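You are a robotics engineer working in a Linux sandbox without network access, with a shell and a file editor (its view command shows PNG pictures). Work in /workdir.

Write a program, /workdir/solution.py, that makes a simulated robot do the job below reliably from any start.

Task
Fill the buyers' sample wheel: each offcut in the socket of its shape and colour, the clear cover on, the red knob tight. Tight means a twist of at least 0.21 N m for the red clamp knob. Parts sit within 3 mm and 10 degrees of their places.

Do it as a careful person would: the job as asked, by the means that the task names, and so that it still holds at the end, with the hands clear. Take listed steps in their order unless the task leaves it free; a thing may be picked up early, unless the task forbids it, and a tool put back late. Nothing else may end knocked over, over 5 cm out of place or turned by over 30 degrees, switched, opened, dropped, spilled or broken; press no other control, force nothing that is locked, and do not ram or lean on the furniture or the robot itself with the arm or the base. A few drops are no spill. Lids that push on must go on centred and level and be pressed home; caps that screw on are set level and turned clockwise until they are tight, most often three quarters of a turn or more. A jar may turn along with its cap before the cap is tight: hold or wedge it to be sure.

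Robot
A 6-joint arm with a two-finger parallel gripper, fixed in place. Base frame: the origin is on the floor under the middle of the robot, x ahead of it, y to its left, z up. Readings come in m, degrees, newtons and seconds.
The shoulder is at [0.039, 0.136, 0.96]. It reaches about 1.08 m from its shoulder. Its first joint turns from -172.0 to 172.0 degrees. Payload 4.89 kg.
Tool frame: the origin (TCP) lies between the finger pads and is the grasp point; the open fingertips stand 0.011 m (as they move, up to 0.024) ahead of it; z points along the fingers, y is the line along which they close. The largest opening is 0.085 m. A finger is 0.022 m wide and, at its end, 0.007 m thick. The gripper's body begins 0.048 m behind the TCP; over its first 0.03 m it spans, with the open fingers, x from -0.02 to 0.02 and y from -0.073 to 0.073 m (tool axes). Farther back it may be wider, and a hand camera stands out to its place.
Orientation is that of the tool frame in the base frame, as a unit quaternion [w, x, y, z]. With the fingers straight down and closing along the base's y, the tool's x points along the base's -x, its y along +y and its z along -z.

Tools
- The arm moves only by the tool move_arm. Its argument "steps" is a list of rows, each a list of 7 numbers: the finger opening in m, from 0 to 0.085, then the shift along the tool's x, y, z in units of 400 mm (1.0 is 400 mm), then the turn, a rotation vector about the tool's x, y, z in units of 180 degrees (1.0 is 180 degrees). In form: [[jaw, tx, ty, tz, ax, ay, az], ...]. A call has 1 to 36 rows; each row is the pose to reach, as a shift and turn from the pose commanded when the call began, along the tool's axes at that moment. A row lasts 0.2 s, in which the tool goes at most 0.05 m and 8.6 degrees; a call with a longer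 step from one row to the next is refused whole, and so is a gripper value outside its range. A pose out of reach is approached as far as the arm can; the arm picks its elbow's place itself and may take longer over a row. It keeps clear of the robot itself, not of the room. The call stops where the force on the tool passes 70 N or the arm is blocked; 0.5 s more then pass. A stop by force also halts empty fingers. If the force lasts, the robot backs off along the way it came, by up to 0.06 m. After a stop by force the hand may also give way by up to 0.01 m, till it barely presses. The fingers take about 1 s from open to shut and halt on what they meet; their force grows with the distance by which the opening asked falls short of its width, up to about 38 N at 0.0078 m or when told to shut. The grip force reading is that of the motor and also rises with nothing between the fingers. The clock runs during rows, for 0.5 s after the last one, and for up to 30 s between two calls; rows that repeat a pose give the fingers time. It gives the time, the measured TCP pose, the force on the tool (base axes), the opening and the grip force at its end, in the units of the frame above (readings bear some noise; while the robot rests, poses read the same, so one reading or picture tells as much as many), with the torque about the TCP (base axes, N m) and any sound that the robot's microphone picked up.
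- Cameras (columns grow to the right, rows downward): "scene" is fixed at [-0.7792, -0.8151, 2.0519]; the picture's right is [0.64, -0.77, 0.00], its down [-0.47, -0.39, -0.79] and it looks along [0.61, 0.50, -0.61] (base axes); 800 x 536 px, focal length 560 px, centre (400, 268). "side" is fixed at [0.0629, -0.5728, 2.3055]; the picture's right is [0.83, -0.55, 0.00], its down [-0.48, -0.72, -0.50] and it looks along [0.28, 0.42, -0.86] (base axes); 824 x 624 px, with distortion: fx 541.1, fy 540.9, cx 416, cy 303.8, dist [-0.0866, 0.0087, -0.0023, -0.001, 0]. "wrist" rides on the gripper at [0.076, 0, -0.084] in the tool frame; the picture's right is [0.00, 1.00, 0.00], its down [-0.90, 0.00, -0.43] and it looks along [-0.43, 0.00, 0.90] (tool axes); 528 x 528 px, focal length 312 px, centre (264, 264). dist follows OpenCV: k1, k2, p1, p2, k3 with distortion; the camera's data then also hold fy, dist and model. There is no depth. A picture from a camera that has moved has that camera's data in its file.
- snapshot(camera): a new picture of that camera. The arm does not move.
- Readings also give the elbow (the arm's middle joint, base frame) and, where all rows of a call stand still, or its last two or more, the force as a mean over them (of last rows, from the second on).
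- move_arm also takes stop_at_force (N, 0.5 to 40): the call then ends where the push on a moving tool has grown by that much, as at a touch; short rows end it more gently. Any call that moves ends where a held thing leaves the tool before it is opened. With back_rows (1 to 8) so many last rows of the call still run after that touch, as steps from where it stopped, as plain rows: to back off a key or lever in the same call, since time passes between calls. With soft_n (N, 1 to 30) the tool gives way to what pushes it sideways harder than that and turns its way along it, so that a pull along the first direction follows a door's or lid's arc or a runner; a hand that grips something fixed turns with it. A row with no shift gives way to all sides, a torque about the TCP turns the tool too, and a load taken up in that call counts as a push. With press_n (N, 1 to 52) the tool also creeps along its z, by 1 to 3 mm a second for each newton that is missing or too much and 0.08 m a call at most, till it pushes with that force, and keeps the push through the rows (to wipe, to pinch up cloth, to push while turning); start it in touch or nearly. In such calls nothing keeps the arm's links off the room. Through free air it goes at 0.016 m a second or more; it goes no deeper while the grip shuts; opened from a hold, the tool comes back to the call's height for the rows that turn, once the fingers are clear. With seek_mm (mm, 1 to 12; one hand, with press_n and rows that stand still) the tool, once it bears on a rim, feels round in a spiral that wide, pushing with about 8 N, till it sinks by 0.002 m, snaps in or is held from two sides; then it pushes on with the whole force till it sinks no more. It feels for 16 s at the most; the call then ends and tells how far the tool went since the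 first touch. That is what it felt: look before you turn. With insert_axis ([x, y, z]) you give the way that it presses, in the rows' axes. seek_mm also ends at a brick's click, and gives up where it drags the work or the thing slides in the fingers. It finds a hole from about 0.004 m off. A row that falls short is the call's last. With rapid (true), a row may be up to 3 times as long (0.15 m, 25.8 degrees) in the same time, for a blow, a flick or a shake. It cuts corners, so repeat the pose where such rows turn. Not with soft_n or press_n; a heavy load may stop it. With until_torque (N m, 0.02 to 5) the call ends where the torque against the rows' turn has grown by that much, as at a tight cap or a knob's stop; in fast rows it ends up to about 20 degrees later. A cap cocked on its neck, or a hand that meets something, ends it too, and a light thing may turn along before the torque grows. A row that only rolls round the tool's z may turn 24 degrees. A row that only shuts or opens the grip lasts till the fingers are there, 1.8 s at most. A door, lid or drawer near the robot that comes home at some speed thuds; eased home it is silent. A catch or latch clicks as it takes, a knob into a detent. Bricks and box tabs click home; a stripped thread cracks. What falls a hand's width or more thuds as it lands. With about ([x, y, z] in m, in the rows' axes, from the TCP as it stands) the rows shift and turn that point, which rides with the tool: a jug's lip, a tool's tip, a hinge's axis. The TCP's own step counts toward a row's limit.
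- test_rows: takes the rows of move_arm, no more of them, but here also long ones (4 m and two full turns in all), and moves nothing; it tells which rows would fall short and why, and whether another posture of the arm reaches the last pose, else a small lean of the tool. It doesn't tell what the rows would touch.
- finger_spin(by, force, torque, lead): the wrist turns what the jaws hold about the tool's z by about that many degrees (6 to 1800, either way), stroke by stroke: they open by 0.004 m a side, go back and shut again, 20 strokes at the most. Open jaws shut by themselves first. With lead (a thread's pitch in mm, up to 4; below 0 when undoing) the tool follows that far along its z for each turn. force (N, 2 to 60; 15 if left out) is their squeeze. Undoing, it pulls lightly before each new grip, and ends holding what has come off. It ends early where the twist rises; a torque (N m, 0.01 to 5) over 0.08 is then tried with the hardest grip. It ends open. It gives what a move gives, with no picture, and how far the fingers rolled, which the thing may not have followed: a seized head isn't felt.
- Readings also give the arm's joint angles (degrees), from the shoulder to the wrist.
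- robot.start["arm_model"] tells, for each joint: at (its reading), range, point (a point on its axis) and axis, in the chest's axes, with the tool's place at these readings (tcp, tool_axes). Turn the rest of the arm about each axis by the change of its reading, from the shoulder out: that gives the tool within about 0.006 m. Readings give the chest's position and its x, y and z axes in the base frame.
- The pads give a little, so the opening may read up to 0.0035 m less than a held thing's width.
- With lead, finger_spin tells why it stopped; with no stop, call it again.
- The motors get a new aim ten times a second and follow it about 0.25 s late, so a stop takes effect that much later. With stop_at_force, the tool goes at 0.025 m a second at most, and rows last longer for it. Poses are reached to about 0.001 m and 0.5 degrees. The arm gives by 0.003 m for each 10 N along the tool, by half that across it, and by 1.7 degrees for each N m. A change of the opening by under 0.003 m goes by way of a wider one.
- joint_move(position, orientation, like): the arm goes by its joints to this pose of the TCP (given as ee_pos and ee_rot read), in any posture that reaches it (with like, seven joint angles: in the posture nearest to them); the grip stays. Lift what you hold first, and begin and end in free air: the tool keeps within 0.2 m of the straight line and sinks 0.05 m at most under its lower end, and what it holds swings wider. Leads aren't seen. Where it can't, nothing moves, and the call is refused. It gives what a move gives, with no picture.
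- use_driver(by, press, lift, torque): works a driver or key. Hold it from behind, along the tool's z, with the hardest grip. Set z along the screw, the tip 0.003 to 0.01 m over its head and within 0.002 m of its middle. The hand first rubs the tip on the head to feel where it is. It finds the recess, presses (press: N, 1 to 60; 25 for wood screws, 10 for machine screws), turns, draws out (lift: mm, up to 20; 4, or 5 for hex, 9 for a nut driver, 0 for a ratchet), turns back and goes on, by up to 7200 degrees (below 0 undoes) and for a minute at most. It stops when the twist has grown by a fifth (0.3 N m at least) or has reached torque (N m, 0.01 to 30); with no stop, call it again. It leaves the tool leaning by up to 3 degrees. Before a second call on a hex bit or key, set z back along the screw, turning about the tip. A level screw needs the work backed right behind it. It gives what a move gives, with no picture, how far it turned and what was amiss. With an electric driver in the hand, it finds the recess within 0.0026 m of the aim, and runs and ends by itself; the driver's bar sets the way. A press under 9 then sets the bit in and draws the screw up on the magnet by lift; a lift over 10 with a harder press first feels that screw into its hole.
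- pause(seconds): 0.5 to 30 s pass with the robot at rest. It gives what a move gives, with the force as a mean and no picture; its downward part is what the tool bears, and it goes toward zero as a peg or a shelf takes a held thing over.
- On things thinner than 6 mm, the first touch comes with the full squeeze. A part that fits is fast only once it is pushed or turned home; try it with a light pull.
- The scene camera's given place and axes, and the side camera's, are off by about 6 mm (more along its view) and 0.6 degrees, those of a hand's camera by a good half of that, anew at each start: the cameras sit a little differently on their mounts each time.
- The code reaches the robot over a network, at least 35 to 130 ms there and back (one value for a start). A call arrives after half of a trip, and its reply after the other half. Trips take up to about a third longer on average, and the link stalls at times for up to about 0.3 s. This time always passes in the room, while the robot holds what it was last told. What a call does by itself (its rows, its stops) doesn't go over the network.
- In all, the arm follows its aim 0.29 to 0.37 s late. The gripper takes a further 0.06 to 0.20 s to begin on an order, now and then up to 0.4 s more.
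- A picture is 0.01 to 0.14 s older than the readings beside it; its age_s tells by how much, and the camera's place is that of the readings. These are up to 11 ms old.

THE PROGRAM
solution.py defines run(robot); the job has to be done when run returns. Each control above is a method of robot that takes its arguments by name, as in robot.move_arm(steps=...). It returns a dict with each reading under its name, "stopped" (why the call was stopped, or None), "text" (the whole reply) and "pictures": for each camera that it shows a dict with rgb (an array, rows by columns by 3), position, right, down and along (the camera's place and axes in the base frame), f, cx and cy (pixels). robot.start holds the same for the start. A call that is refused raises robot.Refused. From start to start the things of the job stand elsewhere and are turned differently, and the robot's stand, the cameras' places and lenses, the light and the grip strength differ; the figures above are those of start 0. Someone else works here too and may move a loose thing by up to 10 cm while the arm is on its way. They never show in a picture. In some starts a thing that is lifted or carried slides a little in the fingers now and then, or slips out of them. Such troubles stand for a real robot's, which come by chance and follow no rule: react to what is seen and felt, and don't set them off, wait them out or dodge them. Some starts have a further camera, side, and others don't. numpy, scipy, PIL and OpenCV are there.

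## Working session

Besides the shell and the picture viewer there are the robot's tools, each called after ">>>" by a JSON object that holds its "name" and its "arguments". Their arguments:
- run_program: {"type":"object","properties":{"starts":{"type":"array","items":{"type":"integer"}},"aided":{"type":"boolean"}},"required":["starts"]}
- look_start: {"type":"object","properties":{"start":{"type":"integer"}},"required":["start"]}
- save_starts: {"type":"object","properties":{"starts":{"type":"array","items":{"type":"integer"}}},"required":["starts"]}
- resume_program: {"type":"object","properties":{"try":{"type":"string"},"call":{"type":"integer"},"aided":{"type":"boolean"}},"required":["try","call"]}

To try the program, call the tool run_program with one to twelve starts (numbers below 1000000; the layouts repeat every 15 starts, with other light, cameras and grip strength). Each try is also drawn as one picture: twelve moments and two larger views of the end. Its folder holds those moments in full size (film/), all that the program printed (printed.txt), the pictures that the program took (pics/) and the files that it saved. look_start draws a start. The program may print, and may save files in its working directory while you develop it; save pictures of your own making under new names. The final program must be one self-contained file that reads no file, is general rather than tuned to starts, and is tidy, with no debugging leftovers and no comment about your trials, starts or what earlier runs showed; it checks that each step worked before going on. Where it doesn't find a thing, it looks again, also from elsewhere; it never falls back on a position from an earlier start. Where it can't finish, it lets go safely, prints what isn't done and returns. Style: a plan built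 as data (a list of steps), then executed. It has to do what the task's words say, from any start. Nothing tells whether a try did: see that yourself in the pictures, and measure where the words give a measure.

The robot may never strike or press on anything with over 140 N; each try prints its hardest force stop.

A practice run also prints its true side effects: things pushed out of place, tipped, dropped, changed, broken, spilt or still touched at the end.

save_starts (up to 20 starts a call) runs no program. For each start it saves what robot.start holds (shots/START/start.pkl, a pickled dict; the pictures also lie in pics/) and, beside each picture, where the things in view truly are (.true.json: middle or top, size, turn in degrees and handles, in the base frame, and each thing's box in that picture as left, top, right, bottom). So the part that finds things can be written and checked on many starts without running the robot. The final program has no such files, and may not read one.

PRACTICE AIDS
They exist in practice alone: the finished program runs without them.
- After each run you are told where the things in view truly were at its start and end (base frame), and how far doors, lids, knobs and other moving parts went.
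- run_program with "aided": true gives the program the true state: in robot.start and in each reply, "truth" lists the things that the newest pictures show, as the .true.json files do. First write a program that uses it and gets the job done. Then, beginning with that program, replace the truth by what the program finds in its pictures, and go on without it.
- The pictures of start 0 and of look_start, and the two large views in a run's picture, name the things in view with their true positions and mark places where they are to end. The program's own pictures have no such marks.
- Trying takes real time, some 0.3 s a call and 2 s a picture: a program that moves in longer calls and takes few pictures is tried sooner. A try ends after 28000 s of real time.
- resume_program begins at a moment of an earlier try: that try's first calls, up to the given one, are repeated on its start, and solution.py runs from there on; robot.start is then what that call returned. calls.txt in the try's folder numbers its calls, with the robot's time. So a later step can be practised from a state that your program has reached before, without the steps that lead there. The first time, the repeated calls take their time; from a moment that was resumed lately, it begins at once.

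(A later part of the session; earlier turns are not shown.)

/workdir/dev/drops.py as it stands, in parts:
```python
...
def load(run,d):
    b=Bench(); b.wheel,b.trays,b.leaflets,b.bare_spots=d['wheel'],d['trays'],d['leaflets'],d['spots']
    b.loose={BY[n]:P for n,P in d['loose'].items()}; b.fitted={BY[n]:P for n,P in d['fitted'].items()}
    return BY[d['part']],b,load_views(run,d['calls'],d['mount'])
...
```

```bash
cd /workdir && cat dev/parts/70_job.py
```

```text
# ---------------------------------------------------------------------------- the job

def leaning_out(bearing, lean, spin):
    return turn(z=bearing) @ turn(y=-lean) @ turn(z=spin) @ DOWN


def overview(radius, bearing, height, lean, spin):
    """The tool pose that puts the camera at a radius, bearing and height from the arm's base."""
    axes = leaning_out(bearing, lean, spin)
    camera = apply(shift(*ARM_BASE[:2]) @ turn(z=bearing), [radius, 0, height])
    return shift(*camera - (axes @ NOMINAL_CAMERA)[:3, 3]) @ axes


SURVEYS = [
    [overview(0.47, bearing, 1.13, 0, 0) for bearing in (-52, -31, -10, 11)]
    + [overview(0.82, bearing, 1.14, 27, -172) for bearing in (11, -10, -31, -52)],
    [overview(0.76, bearing, 1.17, 32, -172) for bearing in (-62, -41, -20, 1, 22)]
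    + [overview(0.42, bearing, 1.12, 0, 0) for bearing in (26, 2, -21, -42, -64)]]
ALL_ROUND = (-165, -90, 0, 90)              # spins of the hand that show a place from four sides
SEEN, SURELY_SEEN = 0.6, 0.8                # merits of a sighting
CONFIRMED = 0.65                            # merit of a match where a part is expected
FOUND, CLEARLY_FOUND = 0.85, 1.05           # merits of a match that comes out of a search
NEARLY_HOME = 0.004


def around(pose, reach):
    return pose[:2, 3] + np.array([[-reach], [reach]])


def nearest_alike(part, pose, model):
    """The pose, turned by the part's symmetry to agree best with a model pose."""
    off = heading((inverse(model) @ pose)[:3, 0])
    return pose @ turn(z=(wrap(off, 360 / part.symmetry) if part.symmetry else 0) - off)


def stayed(now, before, distance):
    change = inverse(before) @ now
    return norm(change[:3, 3]) < distance and norm(rotation_vector(change)) < 12


class Job:
    """The skills that the plan is made of. Each checks its result and raises Trouble if it is amiss."""

    def __init__(self, robot):
        self.arm, self.bench = Arm(robot), Bench()
        self.held, self.grip = None, None
        self.misses = 0                     # grips that have failed since the last one that held
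        self.troubled = None                # the trouble that has yet to be recovered from

    # ---- moving

    def carried(self):
        """The spheres of the hand and of the part in it, which may slide down on the way."""
        hand = hand_spheres(max(self.arm.jaw, self.arm.opening))
        if not self.held:
            return hand
        slid = shift(*self.arm.tool[2, :3] * -0.01) @ self.grip.in_hand
        return np.vstack([hand, placed(slid, part_spheres(self.held))])

    def held_pose(self):
        return self.arm.tool @ self.grip.in_hand

    def check_hold(self):
        if self.held and self.arm.opening < self.grip.width - 0.005:
            self.arm.follow([self.arm.tool] * 3)
            if self.arm.opening < 0.007:
                part, self.held = self.held, None
                self.bench.last_known[part] = self.held_pose()
                self.arm.line(shift(z=0.005) @ self.arm.tool)
                raise Slipped(f"the {part.name} left the fingers")

    def go(self, poses):
        stopped = self.arm.follow(poses)
        self.check_hold()
        if stopped:
            raise Trouble(f"the arm was {stopped}")

    def travel(self, goal):
        step = 0.025 if self.held else 0.045
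        self.go(route(self.arm.tool, goal, self.carried(), self.bench.obstacles(), step))

    def slide(self, goal):
        self.go(between(self.arm.tool, goal, 0.02))

    def lower(self, goal, force=6):
        """Go down gently; returns whether something was touched."""
        touched = self.arm.line(goal, 0.005, stop_at_force=force)
        self.check_hold()
        return bool(touched)

    def rise(self, height):
        goals = [shift(z=share * height) @ self.arm.tool for share in (1, 0.8, 0.6, 0.4, 0.2)]
        self.slide(next((goal for goal in goals if reachable(goal, 3)), self.arm.tool))

    # ---- looking

    def look_at(self, point, distance, spins):
        """Views of a point with the hand spun in several ways, each leaning no more than it must."""
        self.arm.jaw = OPEN
        views, obstacles = [], self.bench.obstacles()
        for spin in spins:
            for lean in range(12 if abs(spin) > 135 else 0, 45, 8):
                axes = leaning_out(heading(point - ARM_BASE), lean, spin)
                tool = shift(*point - apply(axes @ NOMINAL_CAMERA, [0, -0.13 * distance, distance])) @ axes
                if obstacles.room(tool, self.carried()) > 0.02:
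                    self.travel(tool)
                    views.append(self.arm.snapshot())
                    break
        return views

    def look_at_wheel(self, spins):
        return self.look_at(apply(self.bench.wheel, [0, 0, WHEEL_TOP]), 0.26, spins)

    def survey(self, poses):
        self.arm.jaw = OPEN
        views = []
        for pose in poses:
            self.travel(pose)
            views.append(self.arm.snapshot())
        return views

    def note_parts(self, views, corners, wanted=()):
        """Update the places of the loose parts that are seen standing."""
        bench = self.bench
        parts = [part for part in PARTS if part not in bench.fitted]
        for part, (pose, merit) in sightings(views, parts, corners, bench.trays, bench.is_free).items():
            if merit > (SEEN if part in wanted else SURELY_SEEN):
                bench.place(part, pose)

    def map_bench(self):
        """Find the wheel, calibrate the camera on it, and find the rest."""
        bench, views = self.bench, []
        for poses in SURVEYS:
            views += self.survey(poses)
            wheels, bench.trays, bench.leaflets, bench.bare_spots = find_furnishings(views)
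            if bench.leaflets and any(self.calibrate(wheel) for wheel in wheels):
                _, bench.trays, bench.leaflets, bench.bare_spots = find_furnishings(views)
                self.note_parts(views, WORK_AREA, PARTS)
                return
        bench.wheel = None
        raise Trouble("the wheel or the leaflet behind it was not found")

    def calibrate(self, wheel):
        self.bench.wheel = wheel
        views = self.look_at_wheel(ALL_ROUND)
        mount, wheel, support = fit_mount(views, wheel, self.arm.mount)
        if len(views) < 3 or support < 0.75:
            return False
        self.arm.mount, self.bench.wheel = mount, wheel
        return True

    def refit_wheel(self, views):
        """Refine the wheel's pose where enough of its labels show; returns the share that does."""
        wheel, support = fit_wheel(views, self.bench.wheel)
        if support > 0.45:
            self.bench.wheel = wheel
        return support

    def check_wheel(self):
        """Views of the wheel, which is found anew if it has been moved."""
        views = self.look_at_wheel((-165, 0))
        if self.refit_wheel(views) > 0.45:
            return views
        for wheel in find_furnishings(views + self.survey(SURVEYS[0]))[0]:
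            before, self.bench.wheel = self.bench.wheel, wheel
            views = self.look_at_wheel(ALL_ROUND)
            wheel, support = fit_wheel(views, wheel, (10, 8, 5, 3, 2, 1.5))
            self.bench.wheel = wheel if support > 0.45 else before
            if support > 0.45:
                return views
        raise Trouble("the wheel is not seen")

    def is_at(self, views, part, place):
        """Whether a part is seen at a place in the wheel's frame; a collar hides an offcut's foot."""
        hidden = COLLAR_TOP - WHEEL_TOP if part in OFFCUTS else 0
        shown, home = replace(part, height=part.height - hidden), self.bench.wheel @ place @ shift(z=hidden)
        pose, merit = merit_of(views, shown, fit_standing(views, shown, home, (4, 3, 2, 1.5), (0.0007, 0.0007, 0.003)))
        return merit > CONFIRMED and stayed(pose, home, NEARLY_HOME)

    def search_near(self, part, place):
        """Look round a place for a part, and for any that it has upset; returns its best pose and merit."""
        bench, corners = self.bench, around(place, 0.2)
        views = self.look_at(np.r_[place[:2, 3], BENCH + 0.015], 0.28, ALL_ROUND)
        if not views:
            return place, 0
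        if apart(place, bench.wheel @ socket_frame(part)) < 0.06:
            self.refit_wheel(views)
            if self.is_at(views, part, socket_frame(part)):
                bench.fitted[part] = socket_frame(part)
                return place, np.inf
        self.note_parts(views, corners)
        fits = [verify(views, part, bench.loose.pop(part))] if part in bench.loose else []
        for other, pose in list(bench.loose.items()):
            if apart(pose, place) < 0.12 and verify(views, other, pose)[1] < CONFIRMED:
                del bench.loose[other]
                now, merit = find_fallen(views, other, corners, bench)
                bench.place(other, now if merit > FOUND else pose)
        return max([*fits, find_fallen(views, part, corners, bench)], key=lambda fit: fit[1])

    def likely_places(self, part):
        """A part's last known place, then the likeliest one in each of the surveys."""
        if part in self.bench.last_known:
            yield self.bench.last_known[part]
        for poses in SURVEYS[::-1]:
            views = self.survey(poses)
            self.note_parts(views, WORK_AREA)
            sighted = self.bench.loose.pop(part, None)
            yield find_fallen(views, part, WORK_AREA, self.bench)[0] if sighted is None else sighted

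    def find_again(self, part):
        pose, merit = None, FOUND
        for place in self.likely_places(part):
            pose, merit = max((pose, merit), self.search_near(part, place), key=lambda fit: fit[1])
            if merit > CLEARLY_FOUND:
                break
        if pose is None:
            raise Trouble(f"the {part.name} was not found")
        if part not in self.bench.fitted:
            self.bench.place(part, pose)

    # ---- picking up and putting down

    def choose_grip(self, part):
        """A grip that takes a part to its place, else one that takes it to where it can be gripped anew."""
        bench = self.bench
        pose, obstacles = bench.loose[part], bench.obstacles(without=part)
        homes, spots = alike(part, bench.wheel @ socket_frame(part)), bench.free_spots(part, pose)
        for grips, goal_cost in (
                (exact_grips(part) if tilt(pose) < 1 else [], lambda grip: best_of(homes, grip, obstacles)[0]),
                *((makeshift_grips(part, pose, count), lambda grip: best_rest(part, grip, spots, obstacles)[0])
                  for count in (5000, 30000))):
            grips = [replace(grip, cost=grip.cost + 20 * self.misses * RANDOM.random()) for grip in grips]
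            if move := plan_move(part, pose, grips, goal_cost, obstacles):
                return move
        raise Trouble(f"there is no room to grip the {part.name}")

    def check_on(self, part, pose):
        """A fresh look at a part and its neighbours; returns its pose, or None if it is not seen."""
        bench, views = self.bench, [self.arm.snapshot()]
        self.note_parts(views, around(pose, 0.12), [part])
        guesses = pose, nearest_alike(part, bench.loose.pop(part), pose)
        pose, merit = max((verify(views, part, guess) for guess in guesses), key=lambda fit: fit[1])
        return bench.place(part, pose) if merit > CONFIRMED else None

    def approach(self, part, grip, pose):
        """Bring the open fingers round a part; returns its pose, or None if they did not get there."""
        self.arm.jaw = grip.opening
        for stop in (hovering, lambda tool: shift(z=0.042) @ tool):
            self.travel(stop(grip.tool(pose)))
            pose, before = self.check_on(part, pose), pose
            if pose is None or not stayed(pose, before, 0.007):
                return None
        self.slide(shift(z=0.04) @ grip.tool(pose))
        touched = self.lower(grip.tool(pose), 4)
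        above = self.arm.tool[2, 3] - grip.tool(pose)[2, 3]
        now, merit = verify([self.arm.snapshot()], part, pose)
        if above < 0.003 and merit > 0.5 and stayed(now, pose, 0.004):
            self.slide(shift(z=(above + 0.002) * touched) @ grip.tool(now))
            return now
        self.misses += 1
        del self.bench.loose[part]
        self.rise(LIFT)
        return None

    def pick(self, part):
        """Grip a part and lift it; returns whether it is in the hand."""
        grip, pose = self.choose_grip(part)
        if (pose := self.approach(part, grip, pose)) is None:
            return False
        self.arm.set_jaw(0)
        del self.bench.loose[part]
        if (grip.width - 0.004 if grip.exact else 0.008) < self.arm.opening < grip.width + 0.003:
            view = self.arm.snapshot()
            x, _, z = (inverse(self.arm.tool) @ pose)[:3, 3] - grip.in_hand[:3, 3]
            in_hand, _ = squared(part, shift(x, 0, z) @ grip.in_hand, [0, 1, 0])
            self.held, self.grip, self.misses = part, replace(grip, in_hand=fit_held(view, part, in_hand)[0]), 0
        else:
            self.misses += 1
            self.arm.set_jaw(grip.opening)
        self.rise(LIFT)
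        return bool(self.held)

    def look_in_hand(self):
        view = self.arm.snapshot()
        roll = 15 if self.held.symmetry and not self.grip.exact else 0
        self.grip.in_hand = find_held(view, self.held, self.grip.in_hand, roll)
        return view

    def let_go(self):
        part, self.held = self.held, None
        self.bench.last_known[part] = self.held_pose()
        self.arm.set_jaw(self.grip.width + 0.008)
        self.rise(LIFT)

    def set_down(self):
        """Stand the held part on the bare bench, or lay it there if this grip cannot stand it."""
        part, bench = self.held, self.bench
        self.look_in_hand()
        _, goal = best_rest(part, self.grip, bench.free_spots(part, self.held_pose()), bench.obstacles())
        if goal is None:
            raise Trouble(f"there is no room to put the {part.name} down")
        self.travel(self.grip.tool(shift(z=LIFT) @ goal))
        self.look_in_hand()
        self.slide(self.grip.tool(shift(z=0.025) @ goal))
        self.lower(self.grip.tool(shift(z=-0.012) @ goal), 3)
        self.let_go()
        bench.place(part, settled(part, goal, BENCH))

    def insert(self, goal):
        """Lower the held part onto its goal in the wheel's frame, feeling for the hole at the rim."""
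        part = self.held

        def tool_at(height):
            return self.grip.tool(self.bench.wheel @ shift(z=height - part.seat) @ goal)

        def short_by():
            return self.held_pose()[2, 3] - BENCH - part.seat

        def is_down():
            if abs(short_by()) > 0.0025:
                self.look_in_hand()
            return short_by() < NEARLY_HOME

        self.travel(tool_at(part.seat + LIFT))
        for height in (part.rim + 0.012, part.rim + 0.004, part.rim + 0.003):
            if self.refit_wheel([self.look_in_hand()]) < 0.15:
                raise Trouble("the wheel is not where it was")
            self.lower(tool_at(height))
        for _ in range(3):
            self.lower(shift(z=-short_by() - 0.004) @ self.arm.tool)
            if is_down():
                return
            self.arm.call("move_arm", steps=[[0.0] * 7] * 5, press_n=10, seek_mm=4,
                          insert_axis=list(map(float, -self.arm.tool[2, :3])))
            self.check_hold()
            if is_down():
                return
        raise Trouble(f"the {part.name} stopped {short_by() * 1000:.0f} mm short of its seat")

    # ---- the steps

    def fit(self, part):
        """Bring a part to its place on the wheel, by way of a new grip on the bench if need be."""
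        bench = self.bench
        for _ in range(12):
            if part in bench.fitted:
                return
            if part not in bench.loose:
                self.find_again(part)
            elif self.pick(part):
                _, home = best_of(alike(part, bench.wheel @ socket_frame(part)), self.grip, bench.obstacles())
                if home is None or not self.grip.exact:
                    self.set_down()
                    continue
                self.insert(inverse(bench.wheel) @ home)
                self.let_go()
                if self.is_at([self.arm.snapshot()], part, socket_frame(part)):
                    bench.fitted[part] = socket_frame(part)
        raise Trouble(f"the {part.name} did not get to its place")

    def check_offcuts(self):
        views = self.check_wheel()
        for part in OFFCUTS:
            if not self.is_at(views, part, socket_frame(part)):
                self.bench.last_known[part] = self.bench.wheel @ self.bench.fitted.pop(part, socket_frame(part))
                self.fit(part)
                views = self.check_wheel()

    def tighten(self):
        """Screw the knob down from straight above until the twist tells that it is tight."""
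        self.fit(KNOB)
        bench, grip = self.bench, next(exact_grips(replace(KNOB, bare=0.005)))
        _, pose = best_of(alike(KNOB, bench.wheel @ bench.fitted[KNOB]), grip, bench.obstacles(without=KNOB),
                          lambda tool: [shift(z=0.025) @ tool])
        if pose is None:
            raise Trouble("the knob cannot be reached from above")
        self.arm.jaw = grip.opening
        self.travel(shift(z=0.025) @ grip.tool(pose))
        self.arm.snapshot()
        if self.lower(grip.tool(pose), 4):
            raise Trouble("the fingers met something on the way to the knob")
        self.arm.snapshot()
        self.slide(grip.tool(pose))
        for _ in range(8):
            stopped = self.arm.call("finger_spin", by=720, force=20, torque=TIGHTEN_TO, lead=THREAD_PITCH_MM)
            if stopped:
                break
        self.rise(0.04)
        if "torque asked for" not in (stopped or ""):
            raise Trouble(f"the knob did not get tight: {stopped or 'it kept turning'}")
        bench.fitted[KNOB] = shift(z=COVER.seat + COVER.height)
        if not self.is_at([self.arm.snapshot(), *self.check_wheel()], KNOB, bench.fitted[KNOB]):
            raise Trouble("the knob is tight but not down on the cover")

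    def get_clear(self):
        """Get the hand empty and into free air, whatever went before."""
        self.rise(np.clip(BENCH + 0.14 - self.arm.tool[2, 3], 0, 0.1))
        if self.held:
            self.set_down()

    def recover(self):
        """After trouble: empty the hand, and unless a part merely slipped, see that the wheel is in place."""
        trouble, self.troubled = self.troubled, None
        self.get_clear()
        if self.bench.wheel is not None and not isinstance(trouble, Slipped):
            self.check_wheel()

    def withdraw(self):
        self.arm.jaw = OPEN
        self.travel(SURVEYS[0][2])


# ---------------------------------------------------------------------------- the plan

@dataclass
class Step:
    stage: int                              # a stage begins only when those before it are done
    goal: str
    skill: object
    arguments: tuple = ()


PLAN = [
    Step(0, "the wheel and the parts found", Job.map_bench),
    *(Step(1, f"the {part.name} in its socket", Job.fit, (part,)) for part in OFFCUTS),
    Step(2, "all offcuts seen in their sockets", Job.check_offcuts),
    Step(3, "the clear cover on", Job.fit, (COVER,)),
    Step(4, "the red knob on the stud", Job.fit, (KNOB,)),
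    Step(5, "the red knob tight", Job.tighten)]
ATTEMPTS, ROUNDS = 4, 2


def carry_out(job, step):
    for _ in range(ATTEMPTS):
        try:
            if job.troubled:
                job.recover()
            step.skill(job, *step.arguments)
            return True
        except Trouble as trouble:
            print(f"{step.goal}: {trouble}")
            job.troubled = trouble
    return False


def run(robot):
    job, left = Job(robot), list(PLAN)
    for stage in sorted({step.stage for step in PLAN}):
        for step in [step for step in PLAN if step.stage == stage] * ROUNDS:
            if step in left and carry_out(job, step):
                left.remove(step)
        if left and left[0].stage == stage:
            break
    carry_out(job, Step(0, "the hand empty and clear", Job.withdraw))
    print("not done: " + "; ".join(step.goal for step in left) if left else "done: the wheel is filled and clamped")
```

```bash
cd /workdir && cat dev/devrun.py dev/exp_inject.py dev/show.py dev/lib.py dev/drops.py dev/t20.py; ls runs
```

```text
# ======== dev wrapper
import pickle as _pk, time as _tm, traceback as _tb
_trace=open('trace.txt','w',buffering=1)
np.set_printoptions(precision=1,suppress=True,linewidth=220)
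def _P(*a): print(*a,file=_trace)
def _fmt(P): return '%s rv%s'%(P[:3,3]*1e3,rotation_vector(P))
class _Log:
    def __init__(s,robot): s._r=robot; s.log=[('start',{},s.strip(robot.start))]; s.start=robot.start; s.Refused=robot.Refused; s.truth={}; s.npic=0
    def strip(s,r):
        r=dict(r); r['pictures']={c:{k:v for k,v in p.items() if k!='rgb'} for c,p in r.get('pictures',{}).items()}; return r
    def __getattr__(s,n):
        def f(**k):
            r=getattr(s._r,n)(**k); s.log.append((n,k,s.strip(r)))
            for t in r.get('truth',[]): s.truth[t['name']]=t
            if n!='snapshot':
                extra=[l for l in r['text'].split('\n') if l.split(':')[0] not in('time','ee_pos','ee_rot','ft_force','ft_torque','grip_width','finger_force','joint angles','elbow','chest position','chest axes',"joints allow a turn about the tool's z of")]
                _P('  #%d'%(len(s.log)-1),n,len(k.get('steps',[])),{a:b for a,b in k.items() if a not in('steps','insert_axis')} or '','t',r['time'],r['ee_pos'],'F',r['ft_force'],'w',r['grip_width'],r['finger_force'],' / '.join(extra))
            else: _P('  #%d'%(len(s.log)-1),'snapshot')
            return r
        return f
def _wrap(owner,name,show):
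    f=owner[name] if isinstance(owner,dict) else getattr(owner,name)
    def g(*a,**k):
        r=f(*a,**k); t=show(r,*a,**k)
        if t: _P(name,t)
        return r
    owner.__setitem__(name,g) if isinstance(owner,dict) else setattr(owner,name,g)
def _truth(part):
    t=[t for n,t in _robot.truth.items() if n.startswith(part.name)]
    return '' if not t else 'TRUE %s yaw %s tilt %s'%(t[0]['centre'],t[0]['yaw'],t[0]['tilt'])
def _mid(part,P): o=part.outline; return '%s yaw %.1f tilt %.1f'%(apply(P,[*(o.max(0)+o.min(0))/2,part.height/2])*1e3,heading(P[:3,0]),tilt(P))
_G=globals()
_wrap(_G,'sightings',lambda r,*a,**k:' '.join('%s %.2f %s'%(p.name[:8],m,(P[:2,3]*1e3).round()) for p,(P,m) in r.items() if m>0.45))
_wrap(_G,'find_held',lambda r,v,part,ih,*a,**k:'d %s m %.2f %s %s'%(_fmt(shift(*-ih[:3,3])@r@inverse(pose_of([0,0,0],ih[:3,:3]))),match([v],part,(v.tool@r)[None],0.6)[0],_mid(part,v.tool@r),_truth(part)))
_wrap(_G,'fit_wheel',lambda r,v,w,*a,**k:'sup %.2f d %s'%(r[1],_fmt(inverse(w)@r[0])))
_wrap(_G,'fit_mount',lambda r,*a,**k:'sup %.2f mount %s wheel %s'%(r[2],_fmt(r[0]),_fmt(r[1])))
_wrap(_G,'verify',lambda r,v,part,P:'%s m %.2f d %s %s %s'%(part.name[:8],r[1],(r[0]-P)[:3,3]*1e3,_mid(part,r[0]),_truth(part)))
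_wrap(_G,'find_fallen',lambda r,v,part,*a:'%s m %.2f %s %s'%(part.name[:8],r[1],_mid(part,r[0]),_truth(part)))
_wrap(_G,'plan_move',lambda r,part,*a,**k:part.name+(' cost %.0f exact %d w %.1f o %.1f lean %.0f'%(r[0].cost,r[0].exact,r[0].width*1e3,r[0].opening*1e3,180-tilt(r[0].tool(r[1]))) if r else ' NONE'))
_mo=merit_of
def merit_of(v,part,fit):
    r=_mo(v,part,fit); _G['_last']=r; return r
_wrap(Job,'is_at',lambda r,j,v,part,place:'%s %s m %.2f d %s %s'%(part.name[:8],r,_last[1],(inverse(j.bench.wheel@place)@_last[0])[:3,3]*1e3,_truth(part)))
_wrap(Job,'set_down',lambda r,j:'done')
_run=run
def run(robot):
    global _robot
    _robot=_Log(robot); t=_tm.process_time()
    def _print(*a): _P('PRINT',*a); __import__('builtins').print(*a)
    _G['print']=lambda *a,file=None: __import__('builtins').print(*a,file=file) if file else _print(*a)
    try: _run(_robot)
    except Exception: _tb.print_exc(); _tb.print_exc(file=_trace)
    finally: _pk.dump(_robot.log,open('log.pkl','wb')); print('cpu %.0f calls %d'%(_tm.process_time()-t,len(_robot.log)))

_rng=None; _todo={}
_go=Job.go
def _go2(s,poses):
    global _rng
    if _rng is None:
        _rng=np.random.default_rng(int(_robot.start['pictures']['wrist']['f']*1000))
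        for p in PARTS:
            if _rng.random()<_PROB.get(p.name.split()[0],_PROB['*']): _todo[p]=_rng.uniform(0.15,1.0)
    if s.held in _todo and len(poses)>4 and apart(poses[0],poses[-1])>0.04:
        m=max(1,int(np.ceil(len(poses)*min(1,_todo.pop(s.held)*1.1))))
        _go(s,poses[:m]); _P('INJECT',s.held.name)
        s.arm.jaw=OPEN*0.7; s.arm.follow([shift(*_rng.normal(0,0.006,2))@s.arm.tool]*2); s.arm.jaw=0.0; s.arm.follow([s.arm.tool]*4)
        s.check_hold()
    _go(s,poses)
Job.go=_go2
import sys,glob,cv2,pickle
sys.path.insert(0,'/workdir')
from mont import mont
def pic_files(run):
    L=pickle.load(open(run+'/log.pkl','rb')); calls=[i for i,e in enumerate(L) if e[0]=='snapshot']
    fs=sorted(glob.glob(run+'/pics/*wrist.png'),key=lambda f:int(f.split('/')[-1].split('_')[0]))
    return dict(zip(calls,fs[len(fs)-len(calls):])),L
if __name__=='__main__':
    F,L=pic_files('/workdir/runs/'+sys.argv[1]); ks=list(map(int,sys.argv[3:]))
    mont([cv2.imread(F[k]) for k in ks],min(len(ks),int(3.1/float(sys.argv[2]))),'/workdir/v/a.png',float(sys.argv[2]),ks)
import glob,sys,time
sys.path.insert(0,'/workdir'); sys.path.insert(0,'/workdir/dev')
exec(compile(''.join(open(f).read() for f in sorted(glob.glob('/workdir/dev/parts/*.py'))),'/workdir/dev/all.py','exec'))
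open('/workdir/dev/all.py','w').write(''.join(open(f).read() for f in sorted(glob.glob('/workdir/dev/parts/*.py'))))
from data import *
from mont import mont
np.set_printoptions(precision=2,suppress=True,linewidth=200)
class FakeRobot:
    def snapshot(s,camera): return {'pictures':{'wrist':s.pic}}
def views_of(run,mount=None,only=None):
    T,P=read(run); r=FakeRobot(); r.start=P[0][2]; a=Arm(r); V=[]
    if mount is not None: a.mount=mount
    for tag,pic,last,truth in P:
        if only and not tag.startswith(only): continue
        a.read(last); r.pic=pic; v=a.snapshot(); v.tag=tag; v.raw=pic['rgb']; v.truth={KEY.get(t['name'],t['name']):t for t in truth or []}; V.append(v)
    return T,V,a
def short(p): return {'clear cover':'cover','red clamp knob':'knob'}.get(p.name) or KEY[p.name]
def true_pose(p,t):
    o=p.outline; mid=(o.max(0)+o.min(0))/2
    return shift(*t['centre'][:2],t['foot_top_z'][0])@turn(z=t['yaw'])@shift(-mid[0],-mid[1])
from lib import *
from show import pic_files
BY={p.name:p for p in PARTS}
def load_views(run,calls,mount,cache={}):
    if run not in cache: cache.clear(); cache[run]=pic_files(run)
    F,L=cache[run]; r=FakeRobot(); r.start=L[0][2]; a=Arm(r); a.mount=mount; V=[]
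    for c in list(F)[:8]+list(calls):
        a.read([e[2] for e in L[:c] if 'ee_pos' in e[2]][-1]); r.pic=dict(L[c][2]['pictures']['wrist'],rgb=cv2.imread(F[c])[...,::-1])
        v=a.snapshot(); v.raw=r.pic['rgb']; v.truth={t['name']:t for t in L[c][2].get('truth',[])}; V.append(v)
    return V[8:]
def cases(pat='011_*'):
    return [(run,d) for run in sorted(glob.glob('/workdir/runs/'+pat)) for d in pickle.load(open(run+'/drops.pkl','rb'))]
def load(run,d):
    b=Bench(); b.wheel,b.trays,b.leaflets,b.bare_spots=d['wheel'],d['trays'],d['leaflets'],d['spots']
    b.loose={BY[n]:P for n,P in d['loose'].items()}; b.fitted={BY[n]:P for n,P in d['fitted'].items()}
    return BY[d['part']],b,load_views(run,d['calls'],d['mount'])
def crop(v,c,half=50,sc=1.5,p=None,P=None):
    c=v.project(np.array([c]))[0]
    im=cv2.resize(cv2.getRectSubPix(v.raw[...,::-1].copy(),(2*half+1,2*half+1),tuple(map(float,np.clip(c,0,527)))),None,fx=sc,fy=sc,interpolation=cv2.INTER_CUBIC)
    if P is not None:
        pts,_=part_edges(p,(inverse(P)@v.camera)[:3,3])
        for q in (v.project(apply(P,pts))-np.clip(c,0,527)+half+0.5)*sc-0.5: cv2.circle(im,tuple(np.round(q).astype(int)),1,(255,0,255),-1)
    return im
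if __name__=='__main__':
    ims=[];lab=[]
    for k,(run,d) in enumerate(cases()):
        p,b,V=load(run,d); c=d['truth']['centre']
        v=max(V,key=lambda v:v.shows(v.project(c+block([-.02,.02],[-.02,.02],[0]))).sum())
        ims.append(crop(v,c,55,1.6)); lab.append('%d %s %d'%(k,short(p)[:4],d['truth']['tilt']))
    mont(ims,9,'/workdir/v/a.png',1,lab)
from drops import *
import multiprocessing as mp
cv2.setNumThreads(1)
def mid(p,P): o=p.outline; return apply(P,[*(o.max(0)+o.min(0))/2,p.height/2])
def one(k):
    run,d=cases()[k]; p,b,V=load(run,d); t=d['truth']; c=np.array(t['centre'])
    t0=time.process_time(); P,m=find_fallen(V,p,around(d['last'],0.2),b); t0=time.process_time()-t0
    e=(mid(p,P)-c)*1e3; tl=tilt(P); b.loose[p]=P
    P2,m2=find_fallen(V,p,around(d['last'],0.2),b)
    class R: start=pickle.load(open(run+'/log.pkl','rb'))[0][2]
    j=Job(R); j.bench=b; t1=time.process_time()
    try:
        g,pk=j.choose_grip(p); T=g.tool(pk); o=b.obstacles(p); sp=b.free_spots(p,P)
        gs='exact' if g.exact else 'stand' if best_of(stood_on(sp,p,g),g,o)[1] is not None else 'lay'
        gs+=' w%.0f o%.0f c%.0f lean %.0f cam %.1f room %.1f'%(g.width*1e3,g.opening*1e3,g.cost,180-tilt(T),T[2,0],1e3*o.room(T,hand_spheres(g.opening)))
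    except Trouble as x: gs='NOGRIP'
    v=max(V,key=lambda v:v.shows(v.project(c+block([-.02,.02],[-.02,.02],[0]))).sum())
    return '%d %s m %.2f false %.2f e %.1f tilt %.0f/%.0f t %.0f %.1f %s'%(k,short(p)[:5],m,m2,norm(e),tl,t['tilt'],t0,time.process_time()-t1,gs),crop(v,mid(p,P),55,1.6,p,P),'%d %s %.2f'%(k,short(p)[:4],m)
if __name__=='__main__':
    ks=list(map(int,sys.argv[1:])) or range(44)
    R=mp.Pool(2).map(one,ks)
    for r in R: print(r[0])
    mont([r[1] for r in R],min(9,len(R)),'/workdir/v/a.png',1,[r[2] for r in R])
002_start0
003_start13
004_start13
005_start13
006_start13
007_start15
007_start16
007_start17
007_start18
007_start19
007_start20
007_start21
007_start22
008_start23
008_start24
008_start25
008_start26
008_start27
008_start28
008_start29
009_start30
010_start31
010_start32
010_start33
010_start34
010_start35
010_start36
010_start37
011_start38
011_start39
011_start40
011_start41
011_start42
011_start43
011_start44
011_start45
012_start46
012_start47
```

```bash
cd /workdir && cat dev/data.py mont.py; grep -n "find_held\|INJECT\|PRINT\|is_at" runs/012_start47/trace.txt | cut -c1-220 | head -60
```

```text
import pickle,glob,numpy as np
KEY={'sample wheel':'wheel','brass hexagon':'brass','aluminium square':'aluminium','copper round':'copper','cast iron pentagon':'iron','nylon rod':'nylon','rusty steel flat':'steel','zinc triangle':'zinc','bakelite oval':'bakelite','lead half round':'lead','clear cover disc':'cover','red clamp knob':'knob'}
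RUNS=sorted(glob.glob('/workdir/runs/00[78]_start*'))
def read(run):
    L=pickle.load(open(run+'/log.pkl','rb')); T={}; P=[]
    for n,k,r,_ in L:
        for t in r.get('truth',[]): T.setdefault(KEY.get(t['name'],t['name']),t)
        if 'ee_pos' in r: last=r
        if n=='snapshot': P.append((k.get('tag',''),r['pictures']['wrist'],last,r.get('truth')))
    return T,P
import sys,cv2,numpy as np,glob
def mont(ims,cols,out,scale=1,labels=None):
    h=max(i.shape[0] for i in ims); w=max(i.shape[1] for i in ims)
    T=[]
    for k,i in enumerate(ims):
        c=np.zeros((h,w,3),np.uint8); c[:i.shape[0],:i.shape[1]]=i if i.ndim==3 else i[...,None]
        if scale!=1: c=cv2.resize(c,None,fx=scale,fy=scale,interpolation=cv2.INTER_CUBIC if scale>1 else cv2.INTER_AREA)
        if labels: cv2.putText(c,str(labels[k]),(3,14),0,0.45,(0,255,255),1)
        T.append(c)
    while len(T)%cols: T.append(np.zeros_like(T[0]))
    cv2.imwrite(out,np.vstack([np.hstack(T[r:r+cols]) for r in range(0,len(T),cols)]))
if __name__=='__main__':
    out,cols,scale=sys.argv[1],int(sys.argv[2]),float(sys.argv[3])
    fs=sys.argv[4:]
    mont([cv2.imread(f) for f in fs],cols,out,scale,[f.split('/')[-1] for f in fs])
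48:find_held d [0.1 0.  0. ] rv[-0. -0.  0.] m 0.78 [ 773.2 -330.7  837.3] yaw -40.5 tilt 0.3 TRUE [0.772, -0.33, 0.837] yaw -157.0 tilt 1
52:find_held d [-0. -0. -0.] rv[ 0.  0. -0.] m 0.78 [ 775.3 -334.5  797.2] yaw -40.5 tilt 0.2 TRUE [0.774, -0.334, 0.797] yaw -157.0 tilt 0
56:find_held d [-1.8  0.1  4.7] rv[-0.   4.6  0. ] m 0.91 [ 776.5 -333.   784.8] yaw -40.0 tilt 4.4 TRUE [0.773, -0.331, 0.79] yaw -157.0 tilt 0
61:find_held d [-0.1  0.1 -0. ] rv[ 0. -0. -0.] m 0.92 [ 774.1 -331.5  782. ] yaw -40.5 tilt 0.4 TRUE [0.771, -0.329, 0.787] yaw -157.0 tilt 4
64:find_held d [-0.3  0.  -0.1] rv[ 0.  0. -0.] m 0.78 [ 777.7 -335.1  767.1] yaw -40.4 tilt 0.6 TRUE [0.774, -0.332, 0.772] yaw -158.0 tilt 0
68:is_at copper r True m 1.18 d [ 0.1  0.2 15.5] TRUE [0.774, -0.332, 0.772] yaw -158.0 tilt 0
90:find_held d [-0.  -0.  -0.1] rv[ 0.   0.1 -0. ] m 0.99 [ 735.2 -309.6  838. ] yaw -50.5 tilt 0.2 TRUE [0.734, -0.309, 0.838] yaw -140.0 tilt 1
94:find_held d [-6.1 -0.   8.5] rv[  0.1 -27.3  -0.2] m 1.02 [ 733.1 -305.7  787.3] yaw -50.3 tilt 27.7 TRUE [0.735, -0.309, 0.799] yaw -140.0 tilt 0
98:find_held d [-2.5  0.  -2.3] rv[ 0.1 -1.7 -0.1] m 1.04 [ 736.8 -311.7  788.9] yaw -50.5 tilt 1.7 TRUE [0.74, -0.316, 0.797] yaw -141.0 tilt 27
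103:find_held d [ 0.6 -0.   0.1] rv[-0. -0.  0.] m 0.94 [ 735.7 -310.1  769.8] yaw -50.0 tilt 0.7 TRUE [0.74, -0.315, 0.778] yaw -140.0 tilt 28
107:is_at aluminiu True m 0.85 d [-0.1  0.6 14.7] TRUE [0.74, -0.315, 0.774] yaw -140.0 tilt 60
129:find_held d [0.2 0.1 0.1] rv[-0.  -0.   1.2] m 0.98 [ 718.7 -265.7  838.9] yaw -31.7 tilt 0.3 TRUE [0.717, -0.265, 0.839] yaw 89.0 tilt 0
133:find_held d [-0.2 -0.  -0.1] rv[ 0.  -0.  -0.1] m 0.86 [ 721.9 -268.3  798.1] yaw -30.0 tilt 0.2 TRUE [0.72, -0.268, 0.798] yaw 91.0 tilt 0
137:find_held d [-0.2  0.  -0.1] rv[-0.   0.   0.1] m 0.87 [ 721.7 -267.2  790. ] yaw -30.5 tilt 0.3 TRUE [0.72, -0.267, 0.79] yaw 90.0 tilt 0
144:is_at brass he True m 1.18 d [ 0.1 -0.1 13.9] TRUE [0.72, -0.267, 0.772] yaw 90.0 tilt 0
166:find_held d [-0.1  0.1 -0. ] rv[0.  0.  0.7] m 0.90 [ 849.3 -244.5  837.2] yaw -71.1 tilt 0.1 TRUE [0.849, -0.243, 0.837] yaw -69.0 tilt 0
170:find_held d [-0. -0. -0.] rv[-0.  -0.  -0.2] m 0.99 [ 846.4 -244.9  797.4] yaw -69.9 tilt 0.5 TRUE [0.846, -0.244, 0.797] yaw -68.0 tilt 1
174:find_held d [0.1 0.  0. ] rv[-0.   0.  -0.1] m 0.98 [ 847.1 -245.3  790.2] yaw -70.3 tilt 0.1 TRUE [0.847, -0.244, 0.79] yaw -69.0 tilt 0
181:is_at rusty st True m 1.24 d [ 0.1 -0.6 14.5] TRUE [0.847, -0.245, 0.772] yaw -69.0 tilt 0
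202:INJECT nylon rod
207:PRINT the nylon rod in its socket: the nylon rod left the fingers
241:find_held d [ 4.1  0.  -4.9] rv[-0.   4.6 -0. ] m 0.88 [856.8 -58.5 823.2] yaw -123.7 tilt 95.1 TRUE [0.858, -0.06, 0.819] yaw 55.0 tilt 90
244:find_held d [-2.6  0.   4.6] rv[-0.   0.3 -0. ] m 0.68 [825.2 158.4 824. ] yaw 75.0 tilt 0.6 TRUE [0.825, 0.158, 0.824] yaw -90.0 tilt 5
271:find_held d [-1.1  0.1 -0.1] rv[ 0.  -0.1 -0. ] m 0.91 [ 849.5 -291.5  837.2] yaw -35.3 tilt 0.2 TRUE [0.848, -0.291, 0.837] yaw -125.0 tilt 0
275:find_held d [-0.   0.1 -0. ] rv[ 0.  0. -0.] m 0.93 [ 847.3 -290.1  798.3] yaw -35.3 tilt 0.2 TRUE [0.846, -0.29, 0.798] yaw -125.0 tilt 0
279:find_held d [0. 0. 0.] rv[ 0.  0. -0.] m 0.91 [ 847.1 -290.1  789.4] yaw -35.3 tilt 0.4 TRUE [0.846, -0.289, 0.789] yaw -125.0 tilt 0
286:is_at nylon ro True m 0.68 d [-0.  -0.1 14.6] TRUE [0.847, -0.29, 0.772] yaw -126.0 tilt 0
308:find_held d [-0.1  0.1 -0. ] rv[0.  0.  0.1] m 0.86 [ 819.  -320.5  838.3] yaw -42.5 tilt 0.3 TRUE [0.818, -0.32, 0.838] yaw -43.0 tilt 1
312:find_held d [0.  0.1 0. ] rv[0.  0.  0.1] m 0.80 [ 819.8 -325.2  798.2] yaw -42.2 tilt 0.5 TRUE [0.819, -0.325, 0.798] yaw -42.0 tilt 1
316:find_held d [ 0. -0.  0.] rv[-0.   0.  -0.1] m 0.80 [ 819.9 -322.6  789.7] yaw -42.6 tilt 0.3 TRUE [0.819, -0.322, 0.79] yaw -43.0 tilt 0
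321:find_held d [ 1.3  0.  -0.8] rv[-0.   0.5 -0.3] m 0.86 [ 818.1 -323.1  785. ] yaw -41.8 tilt 0.6 TRUE [0.818, -0.323, 0.784] yaw -42.0 tilt 1
326:is_at cast iro True m 0.96 d [-0.3 -0.2 14.8] TRUE [0.819, -0.324, 0.772] yaw -42.0 tilt 0
347:INJECT lead half round
352:PRINT the lead half round in its socket: the lead half round left the fingers
363:is_at lead hal False m 0.50 d [ 0.1 -0.2 13.6] TRUE [0.654, -0.157, 0.747] yaw -166.0 tilt 90
388:find_held d [-2.5  0.   1.2] rv[1.9 5.9 2. ] m 1.12 [ 655.1 -157.4  811.9] yaw 13.5 tilt 84.0 TRUE [0.655, -0.156, 0.813] yaw -166.0 tilt 90
391:find_held d [0.2 0.  0. ] rv[0. 0. 0.] m 0.74 [ 518.4 -179.2  825.6] yaw 59.8 tilt 179.9 TRUE [0.519, -0.179, 0.825] yaw -115.0 tilt 6
418:find_held d [0.1 0.  0. ] rv[-0.   0.   0.3] m 0.98 [ 734.3 -225.   838.8] yaw -130.7 tilt 0.5 TRUE [0.734, -0.226, 0.839] yaw -130.0 tilt 1
422:find_held d [0.2 0.  0. ] rv[ 0.   0.  -0.1] m 0.99 [ 737.9 -225.8  797. ] yaw -130.1 tilt 0.2 TRUE [0.737, -0.227, 0.797] yaw -130.0 tilt 0
426:find_held d [0. 0. 0.] rv[-0.   0.  -0.1] m 1.00 [ 734.9 -225.2  790. ] yaw -129.9 tilt 0.2 TRUE [0.734, -0.226, 0.79] yaw -130.0 tilt 0
433:is_at lead hal True m 1.32 d [ 0.1  0.5 14. ] TRUE [0.735, -0.227, 0.772] yaw -130.0 tilt 0
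454:INJECT bakelite oval
459:PRINT the bakelite oval in its socket: the bakelite oval left the fingers
494:find_held d [ 0. -0.  0.] rv[-0.  -0.  -0.2] m 0.78 [ 776.2 -204.   837.3] yaw 10.2 tilt 0.1 TRUE [0.775, -0.204, 0.837] yaw 12.0 tilt 0
498:find_held d [-3.2  0.   3.4] rv[ 0.  -0.9 -0. ] m 0.72 [ 775.1 -203.   794.4] yaw 9.6 tilt 0.9 TRUE [0.771, -0.204, 0.798] yaw 12.0 tilt 0
502:find_held d [0. 0. 0.] rv[-0.   0.   0.1] m 0.73 [ 774.1 -202.5  790.1] yaw 10.0 tilt 0.3 TRUE [0.77, -0.203, 0.793] yaw 12.0 tilt 1
507:find_held d [-0. -0.  0.] rv[ 0.   0.  -0.2] m 0.64 [ 777.  -202.3  780.2] yaw 9.8 tilt 0.7 TRUE [0.773, -0.203, 0.784] yaw 12.0 tilt 1
510:find_held d [-0.  0. -0.] rv[-0.  -0.   0.1] m 0.56 [ 777.9 -202.2  769. ] yaw 9.7 tilt 0.2 TRUE [0.774, -0.203, 0.772] yaw 12.0 tilt 1
514:is_at bakelite True m 0.99 d [ 0.1 -0.1 12.8] TRUE [0.773, -0.203, 0.772] yaw 11.0 tilt 0
535:INJECT zinc triangle
540:PRINT the zinc triangle in its socket: the zinc triangle left the fingers
551:is_at zinc tri False m 0.35 d [-0.4 -0.1 14.7] TRUE [0.738, -0.152, 0.751] yaw 94.0 tilt 90
573:find_held d [ 2.2  0.  -7.9] rv[ -0.  -21.6   0. ] m 0.91 [ 736.1 -151.7  820.1] yaw 93.5 tilt 90.0 TRUE [0.737, -0.154, 0.817] yaw 94.0 tilt 90
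576:find_held d [-0.2  0.   0. ] rv[ 0.  -1.3 -0. ] m 0.99 [ 563.4 -140.1  811.5] yaw 149.6 tilt 90.2 TRUE [0.564, -0.14, 0.808] yaw 151.0 tilt 90
603:PRINT the zinc triangle in its socket: the zinc triangle left the fingers
635:PRINT the zinc triangle in its socket: the zinc triangle left the fingers
668:PRINT the zinc triangle in its socket: the zinc triangle left the fingers
701:PRINT the zinc triangle in its socket: the zinc triangle left the fingers
734:PRINT the zinc triangle in its socket: the zinc triangle left the fingers
767:PRINT the zinc triangle in its socket: the zinc triangle left the fingers
```

```bash
cd /workdir && sed -n 1,75p runs/012_start47/trace.txt | cut -c1-230; python - <<'E'
import pickle
L=pickle.load(open('runs/012_start47/log.pkl','rb'))
print(L[59][2].keys()); print(L[59][2]['truth'][:3])
E
```

```text
  #1 move_arm 7  t 2.1 [0.3968, -0.4317, 1.0451] F [-0.8, -0.3, -0.5] w 0.0853 0.1 
  #2 snapshot
  #3 move_arm 5  t 3.9 [0.5299, -0.2826, 1.0437] F [0.9, 1.4, -0.4] w 0.0853 0.0 
  #4 snapshot
  #5 move_arm 5  t 5.7 [0.5992, -0.0926, 1.0447] F [0.4, -0.8, -0.2] w 0.0853 0.1 
  #6 snapshot
  #7 move_arm 5  t 7.6 [0.5965, 0.1054, 1.0438] F [0.0, -0.1, 0.1] w 0.0853 0.1 
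  #8 snapshot
  #9 move_arm 27  t 13.8 [0.8385, 0.1386, 1.0288] F [-0.2, 0.2, -0.3] w 0.0853 0.1 
  #10 snapshot
  #11 move_arm 7  t 16.2 [0.8386, -0.1493, 1.0276] F [0.2, 0.3, -0.5] w 0.0853 0.1 
  #12 snapshot
  #13 move_arm 7  t 18.4 [0.7327, -0.4141, 1.0275] F [0.9, -0.2, -0.1] w 0.0853 0.1 
  #14 snapshot
  #15 move_arm 7  t 20.7 [0.5379, -0.6322, 1.0331] F [0.5, 0.5, 0.2] w 0.0853 0.1 
  #16 snapshot
  #17 move_arm 10  t 27.0 [0.7519, -0.2556, 0.9094] F [0.2, 0.6, 0.3] w 0.0853 0.1 
  #18 snapshot
  #19 move_arm 12  t 30.2 [0.7831, -0.2663, 0.9156] F [0.0, 0.0, -0.7] w 0.0853 0.1 
  #20 snapshot
  #21 move_arm 12  t 33.4 [0.7748, -0.2668, 0.9156] F [0.1, 0.3, -0.2] w 0.0853 0.1 
  #22 snapshot
  #23 move_arm 13  t 36.8 [0.7784, -0.2725, 0.9157] F [0.0, -0.3, 0.2] w 0.0853 0.0 
  #24 snapshot
fit_mount sup 0.99 mount [-1.  -4.7  2.2] rv[0.2 0.1 0.2] wheel [ 785.8 -267.5  740. ] rv[ -0.   -0.  -90.3]
sightings lead hal 1.07 [605.  62.] copper r 0.96 [968.  59.] bakelite 0.95 [544. -89.] clear co 0.87 [ 800. -596.] cast iro 0.84 [ 623. -290.] red clam 0.84 [ 510. -382.] rusty st 0.78 [ 607. -208.] aluminiu 0.78 [ 944. -207.] br
plan_move copper round cost 10 exact 1 w 22.0 o 33.0 lean 10
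  #25 move_arm 25  t 59.2 [0.9663, 0.0509, 0.8607] F [0.3, -0.4, 0.2] w 0.0336 0.0 
  #26 snapshot
sightings copper r 1.01 [968.  59.] brass he 0.71 [872. 139.]
verify copper r m 1.40 d [ 0.4  0.3 -0. ] [968.2  59.2 760. ] yaw -105.0 tilt 0.0 TRUE [0.968, 0.06, 0.76] yaw 138.0 tilt 0
verify copper r m 1.40 d [-0.  -0.2 -0. ] [968.2  59.2 760. ] yaw -105.0 tilt 0.0 TRUE [0.968, 0.06, 0.76] yaw 138.0 tilt 0
  #27 move_arm 1  t 60.9 [0.9659, 0.0577, 0.8253] F [0.0, 0.6, -0.4] w 0.0336 0.0 
  #28 snapshot
sightings copper r 1.01 [968.  59.]
verify copper r m 1.39 d [-0.2  0.2 -0. ] [968.   59.4 760. ] yaw -105.0 tilt 0.0 TRUE [0.968, 0.06, 0.76] yaw 138.0 tilt 0
verify copper r m 1.40 d [-0.1 -0.  -0. ] [968.   59.4 760. ] yaw -105.0 tilt 0.0 TRUE [0.968, 0.06, 0.76] yaw 138.0 tilt 0
  #29 move_arm 1  t 62.6 [0.9686, 0.0555, 0.8222] F [1.3, -0.3, -0.9] w 0.0336 0.0 
  #30 move_arm 8 {'stop_at_force': 4} t 64.8 [0.9669, 0.0561, 0.7828] F [-0.6, 0.7, 0.0] w 0.0336 0.0 
  #31 snapshot
verify copper r m 1.38 d [ 0.  -0.7 -0.1] [968.   58.7 759.9] yaw -105.0 tilt 0.0 TRUE [0.968, 0.06, 0.76] yaw 138.0 tilt 0
  #32 move_arm 1  t 65.9 [0.9678, 0.0565, 0.7818] F [1.0, -0.6, -0.7] w 0.0336 0.2 
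  #33 move_arm 1  t 67.2 [0.9677, 0.0566, 0.7819] F [-0.7, 0.5, 0.3] w 0.0219 33.0 mean force: [-0.27, 0.25, 0.12]
  #34 snapshot
  #35 move_arm 4  t 68.8 [0.9682, 0.0573, 0.8479] F [0.7, -0.7, -1.9] w 0.0219 32.3 
  #36 move_arm 23  t 74.5 [0.7741, -0.3322, 0.8593] F [0.2, -0.4, -2.2] w 0.0219 32.7 
  #37 snapshot
find_held d [0.1 0.  0. ] rv[-0. -0.  0.] m 0.78 [ 773.2 -330.7  837.3] yaw -40.5 tilt 0.3 TRUE [0.772, -0.33, 0.837] yaw -157.0 tilt 1
fit_wheel sup 0.93 d [-0.6  0.7  0. ] rv[0. 0. 0.]
  #38 move_arm 8 {'stop_at_force': 6} t 77.0 [0.7765, -0.3361, 0.8191] F [-0.2, -1.0, -1.5] w 0.0219 32.5 
  #39 snapshot
find_held d [-0. -0. -0.] rv[ 0.  0. -0.] m 0.78 [ 775.3 -334.5  797.2] yaw -40.5 tilt 0.2 TRUE [0.774, -0.334, 0.797] yaw -157.0 tilt 0
fit_wheel sup 0.60 d [ 0.  -0.3  0. ] rv[ 0.   0.  -0.1]
  #40 move_arm 2 {'stop_at_force': 6} t 78.4 [0.7754, -0.3328, 0.812] F [0.1, -0.2, -2.5] w 0.0219 33.1 
  #41 snapshot
find_held d [-1.8  0.1  4.7] rv[-0.   4.6  0. ] m 0.91 [ 776.5 -333.   784.8] yaw -40.0 tilt 4.4 TRUE [0.773, -0.331, 0.79] yaw -157.0 tilt 0
fit_wheel sup 0.61 d [0.2 0.  0. ] rv[0. 0. 0.]
  #42 move_arm 2 {'stop_at_force': 6} t 79.8 [0.7715, -0.3302, 0.8164] F [-0.5, 0.5, -1.5] w 0.0219 32.6 
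  #43 move_arm 5 {'stop_at_force': 6} t 81.2 [0.7717, -0.3306, 0.8085] F [0.2, -0.7, -0.4] w 0.0219 32.9 stopped in row 4: the force on the tool changed by as much as was asked; the commanded pose now lies on the row's line, as fa
  #44 snapshot
find_held d [-0.1  0.1 -0. ] rv[ 0. -0. -0.] m 0.92 [ 774.1 -331.5  782. ] yaw -40.5 tilt 0.4 TRUE [0.771, -0.329, 0.787] yaw -157.0 tilt 4
  #45 move_arm 5 {'press_n': 10, 'seek_mm': 4} t 90.8 [0.7748, -0.3331, 0.7941] F [0.4, -0.5, -0.5] w 0.0219 32.6 mean force: [-0.03, -0.08, 5.85] / the tool went since the first touch: [0.0033, -0.0026, -0.0146] / stopped in row 
  #46 snapshot
find_held d [-0.3  0.  -0.1] rv[ 0.  0. -0.] m 0.78 [ 777.7 -335.1  767.1] yaw -40.4 tilt 0.6 TRUE [0.774, -0.332, 0.772] yaw -158.0 tilt 0
  #47 move_arm 1  t 92.3 [0.7748, -0.3331, 0.7941] F [-0.1, -0.4, 0.1] w 0.03 0.0 mean force: [0.08, 0.03, 0.0]
  #48 move_arm 4  t 93.8 [0.7754, -0.334, 0.8604] F [0.0, 0.2, -0.4] w 0.03 0.1 
  #49 snapshot
is_at copper r True m 1.18 d [ 0.1  0.2 15.5] TRUE [0.774, -0.332, 0.772] yaw -158.0 tilt 0
plan_move aluminium square cost 10 exact 1 w 20.0 o 31.0 lean 10
  #50 move_arm 11  t 96.9 [0.9415, -0.2144, 0.8607] F [0.3, 0.4, -0.3] w 0.0308 0.1 
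  #51 snapshot
sightings aluminiu 1.07 [ 944. -206.]
verify aluminiu m 1.42 d [-0.6  1.   0. ] [ 943.9 -206.   760. ] yaw -106.3 tilt 0.0 TRUE [0.944, -0.206, 0.76] yaw 164.0 tilt 0
verify aluminiu m 1.42 d [0. 0. 0.] [ 943.9 -206.   760. ] yaw -106.3 tilt 0.0 TRUE [0.944, -0.206, 0.76] yaw 164.0 tilt 0
  #52 move_arm 1  t 98.7 [0.9443, -0.2087, 0.8248] F [-0.1, 0.3, 0.3] w 0.0308 0.1 
dict_keys(['stopped', 'text', 'taken', 'truth', 'pictures'])
[{'name': 'sample wheel', 'centre': [0.786, -0.268, 0.786], 'size': [0.216, 0.211, 0.092], 'yaw': -90.0, 'tilt': 0, 'foot_top_z': [0.74, 0.832]}, {'name': 'brass hexagon', 'centre': [0.873, 0.137, 0.76], 'size': [0.025, 0.022, 0.04], 'yaw': 139.0, 'tilt': 0, 'foot_top_z': [0.74, 0.78]}, {'name': 'aluminium square', 'centre': [0.944, -0.206, 0.76], 'size': [0.02, 0.02, 0.04], 'yaw': 165.0, 'tilt': 0, 'foot_top_z': [0.74, 0.78]}]
```

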